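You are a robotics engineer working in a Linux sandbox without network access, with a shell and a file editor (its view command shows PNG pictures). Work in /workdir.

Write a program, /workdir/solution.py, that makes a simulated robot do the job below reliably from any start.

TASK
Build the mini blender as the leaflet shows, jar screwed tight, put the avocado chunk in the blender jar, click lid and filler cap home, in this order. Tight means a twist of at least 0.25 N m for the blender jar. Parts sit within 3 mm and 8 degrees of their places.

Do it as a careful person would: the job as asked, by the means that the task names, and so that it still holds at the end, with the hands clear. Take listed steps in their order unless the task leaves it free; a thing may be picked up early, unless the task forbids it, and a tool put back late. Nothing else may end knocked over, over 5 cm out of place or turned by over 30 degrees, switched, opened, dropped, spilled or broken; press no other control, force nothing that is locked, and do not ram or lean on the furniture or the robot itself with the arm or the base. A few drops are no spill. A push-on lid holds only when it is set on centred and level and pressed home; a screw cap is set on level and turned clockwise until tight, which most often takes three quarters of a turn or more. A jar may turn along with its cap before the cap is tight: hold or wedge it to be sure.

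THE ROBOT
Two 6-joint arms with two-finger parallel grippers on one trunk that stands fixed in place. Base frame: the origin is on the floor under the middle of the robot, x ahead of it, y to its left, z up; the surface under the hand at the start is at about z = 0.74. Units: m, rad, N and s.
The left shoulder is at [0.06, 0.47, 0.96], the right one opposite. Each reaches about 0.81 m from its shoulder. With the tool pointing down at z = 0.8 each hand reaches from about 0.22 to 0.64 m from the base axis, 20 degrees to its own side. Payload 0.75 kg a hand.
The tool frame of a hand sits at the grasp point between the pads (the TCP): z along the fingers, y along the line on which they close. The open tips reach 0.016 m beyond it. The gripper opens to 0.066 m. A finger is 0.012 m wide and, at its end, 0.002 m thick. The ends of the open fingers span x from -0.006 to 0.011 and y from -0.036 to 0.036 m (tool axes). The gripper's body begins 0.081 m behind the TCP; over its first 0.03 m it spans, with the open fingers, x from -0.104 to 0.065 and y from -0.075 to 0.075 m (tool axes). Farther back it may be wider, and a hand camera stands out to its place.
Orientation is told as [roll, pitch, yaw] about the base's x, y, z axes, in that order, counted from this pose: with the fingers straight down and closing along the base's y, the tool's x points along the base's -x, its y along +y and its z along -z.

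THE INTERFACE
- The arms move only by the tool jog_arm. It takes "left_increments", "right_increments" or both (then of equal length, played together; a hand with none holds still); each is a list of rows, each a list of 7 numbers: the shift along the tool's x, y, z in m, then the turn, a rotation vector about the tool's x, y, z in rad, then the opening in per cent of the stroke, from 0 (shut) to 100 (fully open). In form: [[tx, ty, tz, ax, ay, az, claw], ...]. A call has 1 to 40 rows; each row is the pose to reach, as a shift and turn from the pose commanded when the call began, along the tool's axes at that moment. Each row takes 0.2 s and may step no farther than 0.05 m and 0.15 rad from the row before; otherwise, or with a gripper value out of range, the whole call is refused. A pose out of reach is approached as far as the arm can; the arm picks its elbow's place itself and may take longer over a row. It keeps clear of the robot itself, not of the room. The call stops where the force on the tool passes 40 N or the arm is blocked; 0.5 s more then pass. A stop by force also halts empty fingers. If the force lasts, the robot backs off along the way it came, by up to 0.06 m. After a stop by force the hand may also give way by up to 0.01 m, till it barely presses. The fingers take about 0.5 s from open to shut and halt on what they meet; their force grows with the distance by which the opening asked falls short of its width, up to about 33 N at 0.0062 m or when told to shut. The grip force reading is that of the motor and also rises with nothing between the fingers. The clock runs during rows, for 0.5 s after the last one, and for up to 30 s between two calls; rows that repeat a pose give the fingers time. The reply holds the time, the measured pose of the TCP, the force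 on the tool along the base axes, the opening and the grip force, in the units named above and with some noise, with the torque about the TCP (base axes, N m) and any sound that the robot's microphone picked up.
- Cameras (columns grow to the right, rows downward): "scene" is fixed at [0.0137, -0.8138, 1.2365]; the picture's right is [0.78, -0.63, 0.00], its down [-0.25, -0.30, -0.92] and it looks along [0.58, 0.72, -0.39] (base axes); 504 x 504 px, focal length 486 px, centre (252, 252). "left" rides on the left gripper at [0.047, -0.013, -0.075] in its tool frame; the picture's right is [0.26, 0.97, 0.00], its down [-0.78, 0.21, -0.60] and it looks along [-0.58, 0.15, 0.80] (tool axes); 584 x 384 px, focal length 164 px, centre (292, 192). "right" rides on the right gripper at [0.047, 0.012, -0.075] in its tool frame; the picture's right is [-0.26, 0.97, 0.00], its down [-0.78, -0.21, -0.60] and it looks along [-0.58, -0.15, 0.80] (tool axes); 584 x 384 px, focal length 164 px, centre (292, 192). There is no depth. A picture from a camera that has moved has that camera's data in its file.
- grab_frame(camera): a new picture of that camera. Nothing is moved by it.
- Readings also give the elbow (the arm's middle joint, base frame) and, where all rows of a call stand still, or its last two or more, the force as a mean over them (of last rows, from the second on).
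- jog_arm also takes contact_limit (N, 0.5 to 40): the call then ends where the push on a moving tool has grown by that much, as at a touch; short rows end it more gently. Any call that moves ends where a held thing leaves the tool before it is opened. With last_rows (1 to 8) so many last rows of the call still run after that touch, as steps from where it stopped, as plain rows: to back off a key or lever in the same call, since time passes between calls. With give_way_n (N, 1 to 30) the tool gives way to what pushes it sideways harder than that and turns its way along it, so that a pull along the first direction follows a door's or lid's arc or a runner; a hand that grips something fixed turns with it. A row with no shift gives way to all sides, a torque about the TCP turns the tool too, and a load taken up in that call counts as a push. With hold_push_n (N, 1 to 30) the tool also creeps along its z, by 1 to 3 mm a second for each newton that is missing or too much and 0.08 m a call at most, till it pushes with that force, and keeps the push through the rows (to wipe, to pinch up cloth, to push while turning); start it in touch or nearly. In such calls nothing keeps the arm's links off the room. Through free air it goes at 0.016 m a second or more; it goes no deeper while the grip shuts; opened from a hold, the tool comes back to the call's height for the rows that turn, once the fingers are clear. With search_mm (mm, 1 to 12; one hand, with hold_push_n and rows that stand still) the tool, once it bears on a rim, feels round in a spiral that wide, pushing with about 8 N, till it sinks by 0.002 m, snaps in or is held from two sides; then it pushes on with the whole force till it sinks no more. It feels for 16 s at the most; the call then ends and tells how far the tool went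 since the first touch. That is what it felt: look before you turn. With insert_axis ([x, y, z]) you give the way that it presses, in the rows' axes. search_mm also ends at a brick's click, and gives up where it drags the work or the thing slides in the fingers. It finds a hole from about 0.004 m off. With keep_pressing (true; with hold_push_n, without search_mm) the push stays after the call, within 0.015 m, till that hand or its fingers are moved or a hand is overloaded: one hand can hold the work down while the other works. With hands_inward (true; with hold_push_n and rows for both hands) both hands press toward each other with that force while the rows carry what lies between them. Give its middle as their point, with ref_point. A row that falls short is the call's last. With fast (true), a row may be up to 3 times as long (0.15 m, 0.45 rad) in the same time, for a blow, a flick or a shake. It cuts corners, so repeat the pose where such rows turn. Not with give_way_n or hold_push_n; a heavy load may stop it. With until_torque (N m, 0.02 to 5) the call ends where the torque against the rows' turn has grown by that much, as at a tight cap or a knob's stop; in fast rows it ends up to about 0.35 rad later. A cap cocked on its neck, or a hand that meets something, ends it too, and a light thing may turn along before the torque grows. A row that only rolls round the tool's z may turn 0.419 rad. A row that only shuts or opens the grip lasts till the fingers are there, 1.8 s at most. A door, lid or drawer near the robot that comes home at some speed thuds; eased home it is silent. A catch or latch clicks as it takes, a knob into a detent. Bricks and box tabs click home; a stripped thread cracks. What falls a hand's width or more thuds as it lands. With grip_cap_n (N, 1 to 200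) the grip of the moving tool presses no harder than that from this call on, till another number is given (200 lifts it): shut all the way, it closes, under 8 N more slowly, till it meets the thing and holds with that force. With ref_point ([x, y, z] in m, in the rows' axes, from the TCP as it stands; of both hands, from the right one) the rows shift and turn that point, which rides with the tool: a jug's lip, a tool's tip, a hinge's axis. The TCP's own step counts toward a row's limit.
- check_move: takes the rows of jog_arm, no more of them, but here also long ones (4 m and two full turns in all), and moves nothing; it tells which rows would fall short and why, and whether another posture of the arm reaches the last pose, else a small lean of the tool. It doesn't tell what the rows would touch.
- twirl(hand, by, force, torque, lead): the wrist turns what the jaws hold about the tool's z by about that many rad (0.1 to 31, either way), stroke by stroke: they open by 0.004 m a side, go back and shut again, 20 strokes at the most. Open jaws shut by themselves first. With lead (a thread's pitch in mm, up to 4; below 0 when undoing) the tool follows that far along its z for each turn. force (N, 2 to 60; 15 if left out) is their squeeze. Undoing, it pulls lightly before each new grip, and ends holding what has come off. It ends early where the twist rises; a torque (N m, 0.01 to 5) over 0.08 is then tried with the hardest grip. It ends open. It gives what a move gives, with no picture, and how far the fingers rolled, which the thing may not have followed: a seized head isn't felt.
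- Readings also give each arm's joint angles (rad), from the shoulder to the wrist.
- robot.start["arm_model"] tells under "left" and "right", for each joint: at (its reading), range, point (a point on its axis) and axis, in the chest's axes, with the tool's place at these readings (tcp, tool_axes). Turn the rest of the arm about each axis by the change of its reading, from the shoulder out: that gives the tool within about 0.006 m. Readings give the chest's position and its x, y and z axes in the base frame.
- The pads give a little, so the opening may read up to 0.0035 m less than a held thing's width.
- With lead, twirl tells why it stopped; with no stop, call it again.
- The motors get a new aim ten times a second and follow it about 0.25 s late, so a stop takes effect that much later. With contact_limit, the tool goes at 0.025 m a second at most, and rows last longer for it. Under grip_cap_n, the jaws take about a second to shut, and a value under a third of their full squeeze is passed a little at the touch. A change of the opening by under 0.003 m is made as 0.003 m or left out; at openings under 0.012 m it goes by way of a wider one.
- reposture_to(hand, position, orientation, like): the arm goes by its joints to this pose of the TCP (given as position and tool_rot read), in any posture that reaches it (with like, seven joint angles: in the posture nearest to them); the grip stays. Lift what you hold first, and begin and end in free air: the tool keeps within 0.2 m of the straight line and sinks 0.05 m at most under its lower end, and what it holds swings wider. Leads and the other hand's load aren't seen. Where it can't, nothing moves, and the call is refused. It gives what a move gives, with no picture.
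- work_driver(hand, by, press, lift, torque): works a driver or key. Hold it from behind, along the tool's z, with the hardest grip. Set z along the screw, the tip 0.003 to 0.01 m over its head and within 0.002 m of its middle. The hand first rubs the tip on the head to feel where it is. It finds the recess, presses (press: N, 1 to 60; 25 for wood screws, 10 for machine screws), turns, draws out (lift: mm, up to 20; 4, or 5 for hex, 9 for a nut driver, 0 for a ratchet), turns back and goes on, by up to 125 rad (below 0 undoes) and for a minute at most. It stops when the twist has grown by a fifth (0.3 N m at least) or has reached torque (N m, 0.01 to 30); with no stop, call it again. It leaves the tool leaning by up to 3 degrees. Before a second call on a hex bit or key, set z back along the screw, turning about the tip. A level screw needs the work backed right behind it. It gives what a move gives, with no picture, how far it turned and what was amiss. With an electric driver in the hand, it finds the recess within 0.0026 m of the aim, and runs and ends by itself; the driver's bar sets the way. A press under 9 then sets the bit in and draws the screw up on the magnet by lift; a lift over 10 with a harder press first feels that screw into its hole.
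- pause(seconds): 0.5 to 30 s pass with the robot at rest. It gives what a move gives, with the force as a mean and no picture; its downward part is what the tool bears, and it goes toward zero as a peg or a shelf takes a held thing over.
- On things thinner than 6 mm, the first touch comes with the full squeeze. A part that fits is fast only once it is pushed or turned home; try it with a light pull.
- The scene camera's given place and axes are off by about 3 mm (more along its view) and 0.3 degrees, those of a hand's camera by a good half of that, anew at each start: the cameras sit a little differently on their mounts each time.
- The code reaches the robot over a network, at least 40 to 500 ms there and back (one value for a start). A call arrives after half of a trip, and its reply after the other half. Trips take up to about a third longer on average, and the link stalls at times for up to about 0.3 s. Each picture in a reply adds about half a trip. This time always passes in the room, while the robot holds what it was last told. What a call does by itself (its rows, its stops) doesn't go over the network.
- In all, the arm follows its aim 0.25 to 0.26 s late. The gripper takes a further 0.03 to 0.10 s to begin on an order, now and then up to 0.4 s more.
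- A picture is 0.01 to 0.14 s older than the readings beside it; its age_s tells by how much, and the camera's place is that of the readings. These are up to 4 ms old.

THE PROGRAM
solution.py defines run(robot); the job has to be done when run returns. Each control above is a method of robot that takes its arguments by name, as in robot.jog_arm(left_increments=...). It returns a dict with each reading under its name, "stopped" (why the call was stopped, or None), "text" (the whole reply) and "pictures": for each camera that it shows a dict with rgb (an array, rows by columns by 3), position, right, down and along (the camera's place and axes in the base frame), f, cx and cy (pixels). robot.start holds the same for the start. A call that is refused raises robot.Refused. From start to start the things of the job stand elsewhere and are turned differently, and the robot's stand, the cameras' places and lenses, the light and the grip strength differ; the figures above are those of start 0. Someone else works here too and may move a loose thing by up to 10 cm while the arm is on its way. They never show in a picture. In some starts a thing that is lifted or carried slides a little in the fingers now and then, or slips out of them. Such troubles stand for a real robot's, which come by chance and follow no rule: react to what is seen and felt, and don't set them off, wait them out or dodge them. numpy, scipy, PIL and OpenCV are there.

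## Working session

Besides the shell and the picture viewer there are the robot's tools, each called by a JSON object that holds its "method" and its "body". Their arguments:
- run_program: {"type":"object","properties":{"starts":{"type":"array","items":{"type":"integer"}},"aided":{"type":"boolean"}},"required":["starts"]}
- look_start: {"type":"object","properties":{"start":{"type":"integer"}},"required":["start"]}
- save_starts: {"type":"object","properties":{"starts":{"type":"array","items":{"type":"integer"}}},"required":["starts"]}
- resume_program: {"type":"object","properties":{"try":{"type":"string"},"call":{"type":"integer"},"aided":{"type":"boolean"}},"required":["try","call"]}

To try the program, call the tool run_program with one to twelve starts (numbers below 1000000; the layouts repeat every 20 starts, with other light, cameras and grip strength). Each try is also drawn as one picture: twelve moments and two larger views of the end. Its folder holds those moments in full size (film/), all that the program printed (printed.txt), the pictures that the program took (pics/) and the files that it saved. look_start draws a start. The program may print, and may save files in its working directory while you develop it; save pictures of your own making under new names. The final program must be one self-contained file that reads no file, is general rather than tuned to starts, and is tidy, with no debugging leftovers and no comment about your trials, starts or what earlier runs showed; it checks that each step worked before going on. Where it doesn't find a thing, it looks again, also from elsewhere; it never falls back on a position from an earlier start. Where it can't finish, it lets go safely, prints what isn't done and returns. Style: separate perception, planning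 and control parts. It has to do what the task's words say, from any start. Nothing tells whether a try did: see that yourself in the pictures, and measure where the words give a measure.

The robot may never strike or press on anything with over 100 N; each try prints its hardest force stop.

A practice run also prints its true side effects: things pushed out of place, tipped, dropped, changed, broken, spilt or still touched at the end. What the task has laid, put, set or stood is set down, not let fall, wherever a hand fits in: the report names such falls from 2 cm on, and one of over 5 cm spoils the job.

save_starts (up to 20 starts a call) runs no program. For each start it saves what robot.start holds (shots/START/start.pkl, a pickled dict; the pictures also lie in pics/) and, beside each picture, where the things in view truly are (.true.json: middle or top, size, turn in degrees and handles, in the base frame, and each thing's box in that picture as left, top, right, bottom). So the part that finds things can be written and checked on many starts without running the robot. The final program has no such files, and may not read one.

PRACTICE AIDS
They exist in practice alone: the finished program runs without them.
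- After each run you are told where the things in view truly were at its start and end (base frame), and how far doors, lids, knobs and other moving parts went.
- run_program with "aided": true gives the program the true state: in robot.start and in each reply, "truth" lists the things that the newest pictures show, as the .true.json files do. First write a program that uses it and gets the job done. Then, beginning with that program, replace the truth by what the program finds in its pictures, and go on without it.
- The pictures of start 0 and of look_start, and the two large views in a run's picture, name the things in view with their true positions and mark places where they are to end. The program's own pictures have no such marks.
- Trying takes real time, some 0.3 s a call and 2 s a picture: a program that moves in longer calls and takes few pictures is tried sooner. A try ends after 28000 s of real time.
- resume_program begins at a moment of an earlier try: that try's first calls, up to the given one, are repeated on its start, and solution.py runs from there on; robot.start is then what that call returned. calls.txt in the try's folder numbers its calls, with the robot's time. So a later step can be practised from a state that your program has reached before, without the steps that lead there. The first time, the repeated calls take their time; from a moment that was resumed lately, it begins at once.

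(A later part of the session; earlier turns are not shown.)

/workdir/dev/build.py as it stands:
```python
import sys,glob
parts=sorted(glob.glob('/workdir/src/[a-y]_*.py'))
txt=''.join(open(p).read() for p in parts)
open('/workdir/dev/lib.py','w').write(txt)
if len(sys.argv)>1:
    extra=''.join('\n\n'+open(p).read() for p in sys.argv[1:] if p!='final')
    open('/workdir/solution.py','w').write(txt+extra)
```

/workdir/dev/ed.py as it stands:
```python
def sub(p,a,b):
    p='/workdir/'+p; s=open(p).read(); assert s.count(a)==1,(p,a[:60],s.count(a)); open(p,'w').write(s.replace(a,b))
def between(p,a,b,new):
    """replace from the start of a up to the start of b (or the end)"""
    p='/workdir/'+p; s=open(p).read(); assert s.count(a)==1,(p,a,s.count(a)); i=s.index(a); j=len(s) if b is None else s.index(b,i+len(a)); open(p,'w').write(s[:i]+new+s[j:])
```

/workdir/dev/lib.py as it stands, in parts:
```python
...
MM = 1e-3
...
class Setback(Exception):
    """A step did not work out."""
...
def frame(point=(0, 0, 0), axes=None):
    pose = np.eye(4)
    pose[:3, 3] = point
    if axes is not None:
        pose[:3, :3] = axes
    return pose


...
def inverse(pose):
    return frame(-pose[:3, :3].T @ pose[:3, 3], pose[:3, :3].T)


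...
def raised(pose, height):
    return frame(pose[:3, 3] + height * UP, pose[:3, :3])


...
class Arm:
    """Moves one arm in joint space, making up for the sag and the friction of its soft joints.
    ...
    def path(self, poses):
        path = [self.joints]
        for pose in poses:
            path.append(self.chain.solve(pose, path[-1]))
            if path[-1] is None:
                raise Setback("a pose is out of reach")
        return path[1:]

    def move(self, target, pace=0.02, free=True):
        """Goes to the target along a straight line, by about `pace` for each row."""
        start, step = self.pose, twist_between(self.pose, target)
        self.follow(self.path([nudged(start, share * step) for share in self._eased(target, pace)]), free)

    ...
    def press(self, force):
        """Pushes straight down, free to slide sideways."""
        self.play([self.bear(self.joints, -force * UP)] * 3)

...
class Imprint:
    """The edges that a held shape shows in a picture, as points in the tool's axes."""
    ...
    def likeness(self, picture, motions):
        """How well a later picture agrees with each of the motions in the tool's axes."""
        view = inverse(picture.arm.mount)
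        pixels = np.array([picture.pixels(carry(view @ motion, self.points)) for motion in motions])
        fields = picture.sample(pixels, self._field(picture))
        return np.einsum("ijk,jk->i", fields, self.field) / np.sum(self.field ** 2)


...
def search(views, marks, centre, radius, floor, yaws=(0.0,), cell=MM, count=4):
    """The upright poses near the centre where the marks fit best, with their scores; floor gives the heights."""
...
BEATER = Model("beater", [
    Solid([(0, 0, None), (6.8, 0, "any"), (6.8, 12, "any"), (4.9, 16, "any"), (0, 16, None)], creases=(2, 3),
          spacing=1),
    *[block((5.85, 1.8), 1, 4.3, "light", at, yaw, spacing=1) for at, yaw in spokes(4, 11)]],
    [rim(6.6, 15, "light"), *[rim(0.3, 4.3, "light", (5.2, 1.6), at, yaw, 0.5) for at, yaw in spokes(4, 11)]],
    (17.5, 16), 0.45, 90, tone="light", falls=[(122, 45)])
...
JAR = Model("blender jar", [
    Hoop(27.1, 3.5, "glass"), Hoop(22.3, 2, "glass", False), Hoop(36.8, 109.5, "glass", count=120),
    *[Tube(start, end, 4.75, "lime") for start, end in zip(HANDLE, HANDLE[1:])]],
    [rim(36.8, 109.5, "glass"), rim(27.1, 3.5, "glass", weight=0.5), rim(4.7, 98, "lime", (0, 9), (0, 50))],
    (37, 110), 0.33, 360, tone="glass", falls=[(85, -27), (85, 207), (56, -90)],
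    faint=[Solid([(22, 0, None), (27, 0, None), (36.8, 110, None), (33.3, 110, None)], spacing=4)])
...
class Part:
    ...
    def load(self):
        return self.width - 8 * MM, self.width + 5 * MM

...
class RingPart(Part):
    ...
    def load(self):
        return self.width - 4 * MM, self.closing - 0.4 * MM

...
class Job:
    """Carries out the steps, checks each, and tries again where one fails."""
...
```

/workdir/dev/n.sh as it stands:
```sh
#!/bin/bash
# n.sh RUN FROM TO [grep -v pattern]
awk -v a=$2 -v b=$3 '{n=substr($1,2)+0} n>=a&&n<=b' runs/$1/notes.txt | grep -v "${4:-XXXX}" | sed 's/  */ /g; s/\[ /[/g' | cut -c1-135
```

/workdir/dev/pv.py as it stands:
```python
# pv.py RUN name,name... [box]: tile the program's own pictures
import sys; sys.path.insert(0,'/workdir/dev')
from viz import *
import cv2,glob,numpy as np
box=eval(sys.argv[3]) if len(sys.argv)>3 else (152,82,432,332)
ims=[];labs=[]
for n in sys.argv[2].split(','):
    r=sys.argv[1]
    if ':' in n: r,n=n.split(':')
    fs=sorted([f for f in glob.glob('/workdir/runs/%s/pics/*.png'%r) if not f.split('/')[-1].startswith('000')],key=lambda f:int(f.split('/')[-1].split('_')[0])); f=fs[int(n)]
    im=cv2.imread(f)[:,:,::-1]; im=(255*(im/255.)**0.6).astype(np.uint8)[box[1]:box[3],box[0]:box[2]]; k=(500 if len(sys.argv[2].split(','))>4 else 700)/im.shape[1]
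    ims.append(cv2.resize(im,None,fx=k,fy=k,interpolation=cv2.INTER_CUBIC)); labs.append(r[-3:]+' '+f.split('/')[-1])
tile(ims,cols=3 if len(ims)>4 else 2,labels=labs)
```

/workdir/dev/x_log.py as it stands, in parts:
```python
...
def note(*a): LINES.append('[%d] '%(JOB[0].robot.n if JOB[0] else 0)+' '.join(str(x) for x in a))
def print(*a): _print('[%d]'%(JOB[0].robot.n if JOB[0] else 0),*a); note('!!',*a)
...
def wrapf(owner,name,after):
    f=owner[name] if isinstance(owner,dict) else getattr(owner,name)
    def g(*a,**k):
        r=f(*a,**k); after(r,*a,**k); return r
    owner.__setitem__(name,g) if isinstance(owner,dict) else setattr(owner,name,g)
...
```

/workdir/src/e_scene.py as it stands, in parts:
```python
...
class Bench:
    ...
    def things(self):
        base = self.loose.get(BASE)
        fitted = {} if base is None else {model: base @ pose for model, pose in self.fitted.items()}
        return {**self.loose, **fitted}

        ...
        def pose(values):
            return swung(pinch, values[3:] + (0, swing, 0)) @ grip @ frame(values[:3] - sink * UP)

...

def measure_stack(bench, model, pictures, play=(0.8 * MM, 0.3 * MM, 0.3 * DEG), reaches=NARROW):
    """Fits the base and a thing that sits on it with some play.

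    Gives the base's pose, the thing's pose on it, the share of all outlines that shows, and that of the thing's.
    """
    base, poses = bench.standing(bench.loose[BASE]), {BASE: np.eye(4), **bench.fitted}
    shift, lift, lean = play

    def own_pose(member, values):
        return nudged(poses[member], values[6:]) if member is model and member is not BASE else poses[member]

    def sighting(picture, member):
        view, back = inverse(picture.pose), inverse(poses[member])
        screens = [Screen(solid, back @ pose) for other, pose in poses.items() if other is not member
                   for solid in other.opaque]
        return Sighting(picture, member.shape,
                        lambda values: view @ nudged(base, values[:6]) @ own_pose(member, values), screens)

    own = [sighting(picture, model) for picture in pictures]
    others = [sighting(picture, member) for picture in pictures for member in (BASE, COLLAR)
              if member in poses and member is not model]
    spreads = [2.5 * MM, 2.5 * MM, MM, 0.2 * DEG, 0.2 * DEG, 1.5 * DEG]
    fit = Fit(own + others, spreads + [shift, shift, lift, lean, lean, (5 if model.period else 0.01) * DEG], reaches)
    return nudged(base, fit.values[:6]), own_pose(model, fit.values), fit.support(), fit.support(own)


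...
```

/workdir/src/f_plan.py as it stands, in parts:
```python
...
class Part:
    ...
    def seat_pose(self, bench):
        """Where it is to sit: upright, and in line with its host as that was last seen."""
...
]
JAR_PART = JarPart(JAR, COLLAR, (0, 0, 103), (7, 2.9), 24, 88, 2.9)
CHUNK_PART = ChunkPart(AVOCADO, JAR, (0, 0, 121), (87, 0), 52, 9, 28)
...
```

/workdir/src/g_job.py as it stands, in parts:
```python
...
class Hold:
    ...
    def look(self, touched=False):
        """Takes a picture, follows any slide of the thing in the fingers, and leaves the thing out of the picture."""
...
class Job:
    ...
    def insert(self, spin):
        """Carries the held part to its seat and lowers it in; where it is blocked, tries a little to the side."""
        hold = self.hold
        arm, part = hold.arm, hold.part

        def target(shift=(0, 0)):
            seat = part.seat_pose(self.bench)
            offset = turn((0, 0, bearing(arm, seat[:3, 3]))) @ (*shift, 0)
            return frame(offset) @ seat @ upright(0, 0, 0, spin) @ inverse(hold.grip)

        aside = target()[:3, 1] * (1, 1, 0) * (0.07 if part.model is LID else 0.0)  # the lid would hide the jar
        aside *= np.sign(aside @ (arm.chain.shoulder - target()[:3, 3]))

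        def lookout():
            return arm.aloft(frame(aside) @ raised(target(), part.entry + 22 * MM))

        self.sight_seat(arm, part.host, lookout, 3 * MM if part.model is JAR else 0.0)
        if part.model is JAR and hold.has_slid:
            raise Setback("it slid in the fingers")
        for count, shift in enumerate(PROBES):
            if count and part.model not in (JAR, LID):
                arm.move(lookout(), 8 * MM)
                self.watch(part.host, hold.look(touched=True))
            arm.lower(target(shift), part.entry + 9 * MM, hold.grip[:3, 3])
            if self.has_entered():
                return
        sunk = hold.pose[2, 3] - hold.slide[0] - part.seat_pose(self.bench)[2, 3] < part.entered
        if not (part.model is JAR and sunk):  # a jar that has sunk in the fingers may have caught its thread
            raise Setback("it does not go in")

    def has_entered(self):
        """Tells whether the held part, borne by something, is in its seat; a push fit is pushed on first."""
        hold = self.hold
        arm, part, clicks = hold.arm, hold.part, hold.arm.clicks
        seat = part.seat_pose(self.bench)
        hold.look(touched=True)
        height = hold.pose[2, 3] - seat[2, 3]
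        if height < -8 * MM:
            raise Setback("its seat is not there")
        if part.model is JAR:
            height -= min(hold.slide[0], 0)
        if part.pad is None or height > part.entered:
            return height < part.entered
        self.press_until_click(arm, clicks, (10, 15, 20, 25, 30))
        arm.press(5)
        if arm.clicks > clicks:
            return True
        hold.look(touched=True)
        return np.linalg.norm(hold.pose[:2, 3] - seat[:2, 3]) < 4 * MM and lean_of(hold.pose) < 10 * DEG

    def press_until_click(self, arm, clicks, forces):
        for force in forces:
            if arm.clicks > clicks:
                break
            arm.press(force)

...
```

```bash
cd /workdir; python3 dev/js.py 041 042 043 044 047 048 050 | sed 's/C\[[^]]*\] //g' | cut -c1-200; cat runs/049_start106/pics/465_right.json | head -c 900
```

```text
041_40 r t5 r4 P[-0.9 -1. ] s[0. 5.] !! P[-2.6 -0.4] T[1.1 -0.1 0.9] J[-0.7 0.6]
041_41 r t5 r4 P[-2.9 -0.6] T[1. 0.5 0.3] J[-0.8 1.6]
041_43 r t21 r-7 P[5.5 1.6] s[1. -2.] T[1.6 -0. 1.7] J[3.6 1.7]
041_46 r t30 r-8 P[0.9 3.9] s[2. -2.] T[-0.7 1.7 1.9] J[-0.1 3.6]
041_48 r t4 r-6 P[4. 0.3] s[-1.5 1. ] F[2.8 -1.2 4. ] J[3.6 1.1] s[-2. 1.] T[2.4 -0.8 3.5] J[3. 1.2] !! !! !! !! !!
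041_56 r t5 r-6 P[-3.3 3.6] T[0.9 1.1 1.1] J[-0.6 6.9]
041_57 r t5 r4 P[2.9 0.8] T[0.8 1.4 1.1] J[2.7 1.2]
041_59 r t5 r-6 P[-1.4 2.1] T[1.9 1.1 0.9] J[0.2 3.4]
042_42 r t5 r5 P[-1.1 -3.1] s[-3. 2.] F[3. -0.4 11.5] J[2.4 -2.2] s[-2.5 4. ] F[2. 0.4 8.3] J[3.4 -0.4] s[-2.5 4. ] F[3.7 0.1 8.9] J[3.1 -0.7] s[-2. 3.] F[0.3 -2. 8.1] J[2.7 -0.7] s[-2. 4.] F[2. 0.3 8
042_44 r t5 r4 P[3.3 1.2] T[1.8 1.2 0.1] J[2.8 2.9]
042_45 r t13 r3 P[-0.7 1.1] T[1.5 0.3 -0.4] J[-1.1 1.3]
042_47 r t5 r4 P[-1. -3.4] T[0.3 2.2 1.5] J[-0.7 -1.1]
042_49 r t5 r4 P[2.9 0. ] s[-1.5 1. ] T[1.5 -0.6 1.1] J[2.1 -1.3]
042_50 r t25 r3 P[-0.6 4.5] s[1.5 -1. ] T[-0.9 2.5 1.2] J[-2.2 5. ]
042_51 r t5 r4 P[3.3 -0. ] s[-1.5 1. ] T[1.6 0.2 0.3] J[1.5 0.2]
042_68 r t5 r-6 P[3.3 0.7] T[1.2 0.6 0.9] J[2.5 2.1]
043_42 r t5 r5 P[1.8 0.8] T[0.5 1.1 1. ] J[1.4 0.9]
043_50 r t25 r3 P[0. 3.6] s[1. -2.] T[-0.3 1.4 1.2] J[-1.3 3.4]
043_51 r t5 r4 P[3.2 0.3] T[1.2 0.4 0.6] J[1.9 -0.1]
043_52 r t5 r4 P[4. 0.2] s[-1.5 1. ] F[0.8 -0.3 1.6] J[1.7 -0.4] T[-0. -0.3 1.1] J[1.9 -0.4]
043_53 r t5 r-6 P[-3.8 -1.8] T[0.2 0.8 2.7] J[-2.4 3.1]
043_54 r t13 r-7 P[0.6 2.2] T[0.4 -0.5 0.7] J[0.7 1.4]
043_55 r t5 r4 P[0.5 1.5] T[-0.5 1.1 0.9] J[-0.1 2.6]
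043_58 r t24 r-8 P[3.9 1.7] T[1. 1. 0.1] J[0.8 1.9]
044_60 r t5 r-6 P[-1.5 -0.5] T[1. -0.1 1. ] J[-2.1 0.3]
044_61 r t5 r-6 P[-2.9 1.7] T[1.6 0.4 1. ] J[-1.8 2.8]
044_62 r t4 r5 P[2. 0.] T[2. 0. 1.5] J[0.6 0.5]
044_63 r t21 r-7 P[6.2 2.3] T[2.1 1.4 0.5] J[3.2 1.6]
044_64 r t5 r4 P[3. 1.2] T[-0.1 1.3 0.4] J[1.3 1.5]
044_65 r t13 r3 P[-0.6 0.5] s[-1.5 0. ] T[0.4 0.5 0.8] J[-1.5 1.3]
044_66 r t31 r2 P[2.5 0.7] T[0.1 -0.2 1.8] J[0.5 0.2]
044_67 r t5 r4 P[-1.5 -3.1] s[-1.5 1. ] T[1.5 -0.2 0.8] J[-0.3 -2.7]
044_69 r t5 r-6 P[2.2 1.4] T[0.8 1.2 0.8] J[1.8 1.3]
044_70 r t24 r-7 P[1.7 3.3] T[0.7 0.5 0.7] J[-1.3 3.9]
047_71 r t5 r-6 P[1.8 1.9] s[-0.5 2. ] T[1. 0.2 0.7] J[1.2 0.5]
047_73 r t5 r4 P[-4.6 0.5] T[-0.7 0.9 0.9] J[-3.3 3.7]
047_76 r t4 r4 P[-4.5 2. ] F[0.2 -0.1 5.2] J[-1.2 5.9] T[-0.3 2.6 0.9] J[-1.7 5.5]
048_72 r t5 r4 P[4.2 0.1] T[1.2 1. 0.8] J[1.1 0.2]
048_75 r t5 r4 P[-1.8 -1.8] !! P[-0.5 3. ] !! !! !! !!
048_79 r t4 r-6 P[-2.1 2.6] s[-1. 2.] T[0.8 0.8 1. ] J[0.5 2.8]
050_100 r t5 r-6 P[-1.7 -1.7] T[1.1 1. 1.9] J[-0.4 1.6] !!
050_106 r t30 r2 P[2.3 0.9] s[-2. 1.] F[3. -0.1 1.9] J[1.4 -0.9] s[-1.5 1. ] T[1.1 0.3 1.3] J[1.5 0.4] !!
{"position": [0.3271, 0.0367, 0.9945], "right": [-0.506, 0.8315, 0.2293], "down": [0.5025, 0.0681, 0.8619], "along": [0.7011, 0.5513, -0.4523], "f": 163.8, "cx": 292.0, "cy": 192.0, "age_s": 0.115}
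```

```bash
cd /workdir; cat > dev/jz.py <<'E'
import glob,re,sys,numpy as np
def vec(s): return np.array([float(x) for x in s.split()])
for f in sorted(sum([glob.glob('/workdir/runs/%s_start*/notes.txt'%r) for r in sys.argv[1:]],[])):
    t=open(f).read()
    if '===== Fit the blender jar' not in t: continue
    t=t.split('===== Fit the blender jar')[1].split('=====')[0]; out=[]; s=(0,0); g=0
    for l in t.split('\n'):
        m=re.search(r'slide #\d+ \[(.*?)\]',l)
        if m: s=vec(m[1])
        m=re.search(r'glide \[(.*?)\] F(\S+)',l)
        if m: g=vec(m[1])[2]-2; s=(0,0)
        m=re.search(r'entered (\w+) \[(.*?)\] err \[(.*?)\] \S+ tilt (\S+)',l)
        if m: h=vec(m[2])[2]; out.append('%s g%.1f h%.1f s%.1f true%.0f t%s'%(m[1][0],g,h,s[0],h-vec(m[3])[2],m[4]))
    print(f.split('/')[3][:3]+'_'+f.split('start')[1].split('/')[0],' | '.join(out[:4]))
E
python3 dev/jz.py 039 040 041 042 043 044 047 048 050 | paste - - | column -t -s$'\t' | cut -c1-260
```

```text
bash: column: command not found
```

```bash
cd /workdir; python3 dev/jz.py 039 040 041 042 043 044 047 048 050 | cut -c1-150
```

```text
039_14 T g1.7 h1.4 s0.0 true-0 t1/1
040_28 T g0.5 h0.6 s0.0 true-1 t0/0
041_40 T g1.3 h0.9 s0.0 true-1 t0/0
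041_41 T g0.6 h0.3 s0.0 true-1 t0/0
041_43 T g2.0 h1.7 s1.0 true0 t2/1
041_46 T g2.4 h1.9 s2.0 true2 t2/2
041_48 F g4.1 h4.0 s-1.5 true2 t1/1 | T g3.9 h3.5 s-2.0 true2 t0/1
041_56 T g1.3 h1.1 s0.0 true1 t2/2
041_57 T g1.1 h1.1 s0.0 true-1 t1/0
041_59 T g1.1 h0.9 s0.0 true0 t1/0
042_42 F g11.8 h11.5 s-3.0 true3 t0/1 | F g8.5 h8.3 s-2.5 true-1 t1/1 | F g9.0 h8.9 s-2.5 true0 t0/2 | F g8.1 h8.1 s-2.0 true-0 t1/0
042_44 T g0.0 h0.1 s0.0 true-1 t1/0
042_45 T g-0.3 h-0.4 s0.0 true-0 t0/0
042_47 T g1.9 h1.5 s0.0 true-1 t1/0
042_49 T g1.0 h1.1 s-1.5 true-0 t0/0
042_50 T g1.1 h1.2 s1.5 true2 t1/1
042_51 T g0.4 h0.3 s-1.5 true-1 t1/0
042_68 T g1.0 h0.9 s0.0 true0 t1/0
043_42 T g0.8 h1.0 s0.0 true-1 t1/0
043_50 T g1.1 h1.2 s1.0 true2 t1/0
043_51 T g0.7 h0.6 s0.0 true-1 t1/0
043_52 F g1.3 h1.6 s-1.5 true1 t0/1 | T g0.9 h1.1 s0.0 true0 t1/0
043_53 T g2.8 h2.7 s0.0 true1 t1/1
043_54 T g0.7 h0.7 s0.0 true-1 t0/0
043_55 T g1.0 h0.9 s0.0 true-0 t0/1
043_58 T g0.4 h0.1 s0.0 true0 t1/0
044_60 T g0.8 h1.0 s0.0 true-0 t0/0
044_61 T g1.1 h1.0 s0.0 true0 t1/0
044_62 T g1.4 h1.5 s0.0 true1 t0/1
044_63 T g0.3 h0.5 s0.0 true-0 t2/1
044_64 T g0.3 h0.4 s0.0 true-0 t1/0
044_65 T g0.9 h0.8 s-1.5 true-0 t0/0
044_66 T g1.7 h1.8 s0.0 true0 t1/0
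044_67 T g1.3 h0.8 s-1.5 true-0 t1/0
044_69 T g0.8 h0.8 s0.0 true-0 t1/0
044_70 T g0.8 h0.7 s0.0 true1 t0/0
047_71 T g0.8 h0.7 s-0.5 true-0 t1/0
047_73 T g1.1 h0.9 s0.0 true0 t1/1
047_76 F g5.6 h5.2 s0.0 true6 t1/1 | T g1.1 h0.9 s0.0 true1 t0/0
048_72 T g0.9 h0.8 s0.0 true-0 t1/0
048_75 
048_79 T g0.9 h1.0 s-1.0 true0 t0/0
050_100 T g2.0 h1.9 s0.0 true-0 t2/0
050_106 F g1.8 h1.9 s-2.0 true0 t0/2 | T g1.2 h1.3 s-1.5 true0 t1/0
```

```bash
cd /workdir; grep "=====" runs/050_start106/notes.txt | tail -3; grep -n "PATH\|ARC" runs/050_start100/notes.txt | cut -c1-300; cat > dev/r.py <<'E'
RESUME=('050_start106',[c['n'] for c in pickle.load(open('/workdir/runs/050_start106/log.pkl','rb'))['cps'] if 'blender jar' in c['name']][0],2)
PROBES=np.array([(0,5.0)])*MM
_he=Job.has_entered
Job.has_entered=lambda j:(_he(j),True)[1]
ATTEMPTS=1
E
python3 dev/build.py dev/x_log.py dev/r.py
```

```text
[255] ===== Fit the sealing ring t=410
[291] ===== Fit the beater t=454
[344] ===== Fit the blender jar t=526
```

{"method": "resume_program", "body": {"try": "050_start106", "call": 344, "aided": true}}

```text
start 106: the program ran to its end; ended at 608 s after 55 calls; force stops 0; side effects: none; picture: runs/051_start106/film.png
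truly, at the start (base frame, m): jar collar middle [0.4, 0.297, 0.762], turned -30.0 degrees; spindle plate middle [0.495, 0.402, 0.758], turned -70.0 degrees; sealing ring middle [0.487, 0.295, 0.748], turned -90.0 degrees; drive coupling middle [0.32, 0.287, 0.751], turned -90.0 degrees; speed knob middle [0.298, 0.377, 0.752], turned -98.0 degrees; blunt beater middle [0.281, 0.502, 0.748], turned -153.0 degrees; blender jar middle [0.455, -0.11, 0.799], turned -93.0 degrees; avocado chunk middle [0.325, -0.016, 0.757], turned 112.0 degrees; blender jar top [0.454, -0.124, 0.759], turned 87.0 degrees; jar lid middle [0.359, -0.125, 0.755], turned -93.0 degrees; filler cap middle [0.279, -0.13, 0.754], turned -93.0 degrees; mini blender base middle [0.445, 0.122, 0.782], turned -90.0 degrees; blue drying tray middle [0.405, 0.347, 0.747], turned -90.0 degrees; pink drying tray middle [0.381, -0.076, 0.746], turned -93.0 degrees; yellow t-shirt middle [0.621, 0.383, 0.771], its own corners (two of the hem, then the upper outer ends) [[0.701, 0.387, 0.741], [0.629, 0.379, 0.741], [0.573, 0.481, 0.741], [0.677, 0.306, 0.741]], the middle of its top edge [0.538, 0.406, 0.746], 21% lying open
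truly, at the end (base frame, m): jar collar middle [0.357, 0.111, 0.829], turned -90.0 degrees; spindle plate middle [0.358, 0.111, 0.84], turned -116.0 degrees; sealing ring middle [0.358, 0.111, 0.835], turned -120.0 degrees; speed knob middle [0.278, 0.11, 0.774], turned -90.0 degrees; blunt beater middle [0.358, 0.111, 0.853], turned -89.0 degrees; blender jar middle [0.35, 0.132, 0.902], turned -90.0 degrees; avocado chunk middle [0.325, -0.016, 0.757], turned 112.0 degrees; blender jar top [0.351, 0.116, 0.863], turned 90.0 degrees; jar lid middle [0.359, -0.125, 0.755], turned -93.0 degrees; filler cap middle [0.279, -0.13, 0.754], turned -93.0 degrees; blue drying tray middle [0.404, 0.347, 0.747], turned -90.0 degrees; brush cushion middle [0.483, -0.597, 0.746], turned -5.0 degrees; yellow t-shirt middle [0.621, 0.383, 0.772], its own corners (two of the hem, then the upper outer ends) [[0.701, 0.387, 0.741], [0.629, 0.379, 0.741], [0.573, 0.481, 0.741], [0.677, 0.306, 0.741]], the middle of its top edge [0.538, 0.406, 0.746], 21% lying open; hair towel middle [0.602, -0.361, 0.761], its own corners [[0.678, -0.285, 0.743], [0.61, -0.342, 0.743], [0.463, -0.307, 0.778], [0.566, -0.484, 0.746]], 28% lying open
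[396] Fit the blender jar: it is not seen on its seat.
[399] Not done: Fit the blender jar; Screw the jar tight.
```

```bash
cd /workdir; dev/n.sh 051_start106 370 400; ls runs | tail -3; cmp backup/final_a.py <(cat src/[a-y]_*.py) && echo "src == final_a"
```

```text
[374] stack #4 jar collar 0.61 0.57 [-0.1 -0. 0.2] on [-0.5 -0. 72.1] err [-2.4 -0.9 1.9] 4 tilt 0/0
[384] glide [0. 2. 7.5] F7 w2.4
[386] entered False [-4.5 3.5 5.4] err [-0.1 -0.6 1.6] 1 tilt 1/1
[392] stack #6 blender jar 0.40 0.22 [0.5 0. -0. ] on [-1. -0.3 103.3] err [4.9 -6.8 -2.6] 7 tilt 2/2
[394] stack #7 blender jar 0.41 0.22 [0.5 0.3 -0.3] on [-0.2 0.1 103.4] err [5.7 -6. -2.8] 7 tilt 1/2
[396] stack #8 blender jar 0.43 0.24 [0.7 0.3 -0.4] on [-1.2 0.3 103.2] err [4.8 -5.8 -3.1] 6 tilt 1/2
[396] !! Fit the blender jar: it is not seen on its seat.
[399] !! Not done: Fit the blender jar; Screw the jar tight.
[399] cpu 7
050_start100
050_start106
051_start106
src == final_a
```

```bash
cd /workdir; cat > /tmp/e.py <<'E'
import sys; sys.path.insert(0,'/workdir/dev')
from ed import *
e,f,g='src/e_scene.py','src/f_plan.py','src/g_job.py'
sub(e,"def measure_stack(",'''def comes_along(model, pose, before, after):
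    """Tells whether a thing that was at the pose has moved with the hand from one picture to the next."""
    imprint = Imprint(before, model.opaque, inverse(before.tool) @ pose)
    stay = inverse(after.tool) @ before.tool
    jitters = [frame((x * MM, y * MM, 0)) for x, y in product((-0.5, 0, 0.5), repeat=2)]
    moved, stayed = (imprint.likeness(after, [jitter @ motion for jitter in jitters]).max()
                     for motion in (np.eye(4), stay))
    return moved > stayed


def measure_stack(''')
sub(g,'''        sunk = hold.pose[2, 3] - hold.slide[0] - part.seat_pose(self.bench)[2, 3] < part.entered
        if not (part.model is JAR and sunk):  # a jar that has sunk in the fingers may have caught its thread
            raise Setback("it does not go in")
''','''        raise Setback("it does not go in")
''')
sub(g,'''        if part.model is JAR:
            height -= min(hold.slide[0], 0)
        if part.pad is None''','''        if part.model is JAR:
            return height - min(hold.slide[0] + 2 * MM, 0) < part.entered or self.has_caught()
        if part.pad is None''')
sub(g,'''    def press_until_click(''','''    def has_caught(self):
        """Tells whether the jar's thread has taken the collar, by lifting the jar less than the collar's lugs are long."""
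        arm = self.hold.arm
        start, before = arm.pose, arm.look()
        arm.move(raised(start, 9 * MM), 3 * MM, free=False)
        caught = comes_along(BEATER, self.bench.things()[BEATER], before, arm.look())
        if caught:
            arm.move(start, 3 * MM, free=False)
            arm.press(5)
        return caught

    def press_until_click(''')
sub(f,"(0, 0, 103), (7, 2.9), 24","(0, 0, 103), (7, 3.2), 24")
E
python3 /tmp/e.py; cat >> dev/x_log.py <<'E'
_lk=Imprint.likeness
def _likeness(im,p,motions):
    r=_lk(im,p,motions)
    if len(motions)<30: note('like #%d %.2f n%d'%(p.index,r.max(),len(im.points)))
    return r
Imprint.likeness=_likeness
wrapf(Job,'has_caught',lambda r,j: note('caught',r,'collar',TRUTH.get('jar collar',{}).get('centre')))
E
cat > dev/r.py <<'E'
RESUME=('050_start106',344,2)
PROBES=np.array([(0,5.0),(4,0),(0,0),(0,0),(0,0)])*MM
JAR_PART.entered=-5*MM
_glide=Arm.glide
ATTEMPTS=1
E
python3 dev/build.py dev/x_log.py dev/r.py
```

```text
(no output)
```

{"method": "resume_program", "body": {"try": "050_start106", "call": 344, "aided": true}}

```text
start 106: the program ran to its end; ended at 751 s after 159 calls; force stops 0; side effects: none; picture: runs/052_start106/film.png
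truly, at the start (base frame, m): jar collar middle [0.4, 0.297, 0.762], turned -30.0 degrees; spindle plate middle [0.495, 0.402, 0.758], turned -70.0 degrees; sealing ring middle [0.487, 0.295, 0.748], turned -90.0 degrees; drive coupling middle [0.32, 0.287, 0.751], turned -90.0 degrees; speed knob middle [0.298, 0.377, 0.752], turned -98.0 degrees; blunt beater middle [0.281, 0.502, 0.748], turned -153.0 degrees; blender jar middle [0.455, -0.11, 0.799], turned -93.0 degrees; avocado chunk middle [0.325, -0.016, 0.757], turned 112.0 degrees; blender jar top [0.454, -0.124, 0.759], turned 87.0 degrees; jar lid middle [0.359, -0.125, 0.755], turned -93.0 degrees; filler cap middle [0.279, -0.13, 0.754], turned -93.0 degrees; mini blender base middle [0.445, 0.122, 0.782], turned -90.0 degrees; blue drying tray middle [0.405, 0.347, 0.747], turned -90.0 degrees; pink drying tray middle [0.381, -0.076, 0.746], turned -93.0 degrees; yellow t-shirt middle [0.621, 0.383, 0.771], its own corners (two of the hem, then the upper outer ends) [[0.701, 0.387, 0.741], [0.629, 0.379, 0.741], [0.573, 0.481, 0.741], [0.677, 0.306, 0.741]], the middle of its top edge [0.538, 0.406, 0.746], 21% lying open
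truly, at the end (base frame, m): jar collar middle [0.357, 0.11, 0.829], turned -91.0 degrees; spindle plate middle [0.357, 0.109, 0.84], turned -122.0 degrees; sealing ring middle [0.357, 0.109, 0.835], turned -124.0 degrees; speed knob middle [0.278, 0.11, 0.774], turned -90.0 degrees; blunt beater middle [0.357, 0.109, 0.853], turned -95.0 degrees; blender jar middle [0.372, 0.108, 0.893], turned 172.0 degrees; avocado chunk middle [0.325, -0.017, 0.757], turned 112.0 degrees; blender jar top [0.357, 0.11, 0.853], turned -8.0 degrees; jar lid middle [0.359, -0.125, 0.755], turned -93.0 degrees; filler cap middle [0.279, -0.13, 0.754], turned -93.0 degrees; blue drying tray middle [0.404, 0.347, 0.747], turned -90.0 degrees; brush cushion middle [0.483, -0.597, 0.746], turned -5.0 degrees; yellow t-shirt middle [0.621, 0.383, 0.772], its own corners (two of the hem, then the upper outer ends) [[0.701, 0.387, 0.741], [0.629, 0.379, 0.741], [0.573, 0.481, 0.741], [0.677, 0.306, 0.741]], the middle of its top edge [0.538, 0.406, 0.746], 21% lying open; hair towel middle [0.602, -0.361, 0.761], its own corners [[0.678, -0.285, 0.743], [0.61, -0.342, 0.743], [0.463, -0.307, 0.778], [0.566, -0.484, 0.746]], 28% lying open
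[503] The job is done.
```

```bash
cd /workdir; dev/n.sh 052_start106 370 600 | head -40
```

```text
[374] stack #4 jar collar 0.57 0.57 [-0.1 -0.2 0.3] on [-0.1 0.1 71.9] err [-1.4 -0.3 1. ] 2 tilt 0/0
[385] glide [0.1 1.9 8.2] F8 w3.8
[390] like #7 0.13 n1184
[390] like #7 0.60 n1184
[390] caught False collar [0.357, 0.111, 0.829]
[390] entered False [-2.7 2.8 18.3] err [-0.7 -0.2 1.6] 0 tilt 2/1
[399] glide [1.1 1.6 7.9] F6 w3.5
[402] slide #8 [0. -2.] w3.8 err [-0.6 -2.6 1.2] 2 tilt 1/1
[405] like #10 0.09 n1289
[405] like #10 0.58 n1289
[405] caught False collar [0.357, 0.111, 0.829]
[405] entered False [4.6 3.2 15.4] err [-1.2 -1.8 1.7] 1 tilt 1/1
[412] glide [2.5 0.3 3.7] F10 w3.8
[414] slide #11 [-2. 0.] w3.8 err [-0.8 -2.6 1.6] 1 tilt 0/1
[417] like #13 0.25 n1214
[417] like #13 0.09 n1214
[419] caught True collar [0.357, 0.111, 0.83]
[419] entered True [-0.7 -3.2 1.3] err [-2.4 -3.2 1.6] 1 tilt 1/1
[425] stack #14 blender jar 0.49 0.45 [-0.2 -0.2 1.2] on [-0.1 -0.6 103.6] err [-1.2 -1. 2.1] 0 tilt 0/0
[425] ===== Screw the jar tight t=628
[430] stack #15 blender jar 0.55 0.47 [1. 1. -0.1] on [-0.6 0.1 103.1] err [-0.6 0.4 1.5] -0 tilt 0/0
[441] glide [0. -0.4 7.8] F10 w51.3
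[443] press 9 z 198.9 F15
[475] glide [0.3 -0.6 5.1] F9 w51.0
[477] press 9 z 196.3 F13
[501] stack #16 blender jar 0.59 0.66 [0.2 -0.5 0.4] on [0.2 -0.9 98.1] err [0.6 -0.3 1.9] 0 tilt 0/0
[501] twists 35 [0.03, 0.01, 0.02, 0.04, 0.27, 0.37, 0.49, 0.57] max early 0.07
[503] !! The job is done.
[503] cpu 12
```

```bash
cd /workdir; cat dev/plan_check.py; grep grab_frame runs/049_start100/calls.txt | awk '{printf "%d:%s ",NR-1,$1}' | cut -d' ' -f34-58; python3 dev/pv.py 049_start100 39,40,41,42,43,44 "(112,22,472,332)"; sed -n 262,300p runs/049_start100/calls.txt | awk '{printf "%s:%s:%s ",$1,$2,substr($4,1,4)}'
```

```text
import sys; sys.path.insert(0,'/workdir/dev')
from lib import *; import pickle,json,glob,time
np.set_printoptions(precision=0,suppress=True)
NAMES={'drive coupling':COUPLING,'speed knob':KNOB,'jar collar':COLLAR,'spindle plate':PLATE,'sealing ring':RING,'blunt beater':BEATER,'jar lid':LID,'filler cap':CAP,'mini blender base':BASE,'blender jar':JAR,'avocado chunk':AVOCADO}
class R: pass
for s in map(int,sys.argv[1:]):
    r=R(); r.start=pickle.load(open(f'/workdir/shots/{s}/start.pkl','rb')); arms=[Arm(r,h) for h in('left','right')]; d={}
    for f in glob.glob(f'/workdir/shots/{s}/pics/*.true.json'):
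        T=json.load(open(f)); T=T if isinstance(T,list) else T.get('things',T); d.update({t['name']:t for t in T if 'centre' in t})
    b=Bench([upright(*d[n]['centre'][:2],TABLE_Z,(d[n]['yaw']+90)*DEG) for n in('blue drying tray','pink drying tray')])
    for n,m in NAMES.items():
        if n in d: t=d[n]; b.loose[m]=upright(*t['centre'][:2],b.floor(np.array(t['centre'])),(t['yaw']+90)*DEG)@frame((0.021*(m is BASE),-0.016*(m is JAR),0))
    t0=time.time(); P=work_place(arms,b); a,t=plan_drag(arms,b,P); out=['%d %s>%s %s%d'%(s,1000*b.loose[BASE][:2,3],1000*P[:2,3],a.side[0],t/DEG)]; b.loose[BASE]=P; out.append(str(work_place(arms,b) is None)[0])
    for part in PARTS+[JAR_PART,CHUNK_PART]+TOP_PARTS:
        m=part.model; mouth=carry(P,0.208*UP)
        try:
            pl=plan_filling(arms,b,part,mouth) if m is AVOCADO else plan_fitting(arms,b,part)
            out.append('%s:%s%.0f/%.0f'%(m.name.split()[-1][:3],pl[0].side[0],(np.pi-lean_of(pl[1]))/DEG,min(99,1000*b.room(carry(pl[1],finger_points(part.opening,part.width)),[m]).min())))
        except Exception as e: out.append(m.name+' FAIL '+repr(e))
        b.loose.pop(m,None)
        if m is not AVOCADO: b.fitted[m]=frame(part.seat)
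    print(*out,'w',[round(mouth_tilt(a,mouth+0.005*UP)/DEG) for a in arms],'%.0fs'%(time.time()-t0))
33:220 34:232 35:238 36:251 37:257 38:260 39:268 40:274 41:283 42:285 43:296 44:298 45:301 46:303 47:305 48:307 49:310 50:319 51:325 52:337 53:343 54:347 55:357 56:363 57:372
262:424.8:jog_ 263:425.9:jog_ 264:426.9:jog_ 265:427.9:jog_ 266:428.8:jog_ 267:434.8:jog_ 268:434.8:grab 269:436.7:jog_ 270:438.1:jog_ 271:440.2:jog_ 272:442.0:jog_ 273:444.2:jog_ 274:444.2:grab 275:445.9:jog_ 276:447.0:jog_ 277:448.0:jog_ 278:448.9:jog_ 279:449.9:jog_ 280:450.9:jog_ 281:451.8:jog_ 282:453.0:jog_ 283:453.0:grab 284:455.1:jog_ 285:455.1:grab 286:457.8:jog_ 287:461.1:jog_ 288:463.2:jog_ 289:464.3:jog_ 290:465.7:jog_ 291:466.5:repo 292:468.3:jog_ 293:469.6:jog_ 294:470.8:jog_ 295:472.6:jog_ 296:472.7:grab 297:477.8:jog_ 298:477.8:grab 299:486.6:jog_ 300:487.6:jog_ 
```

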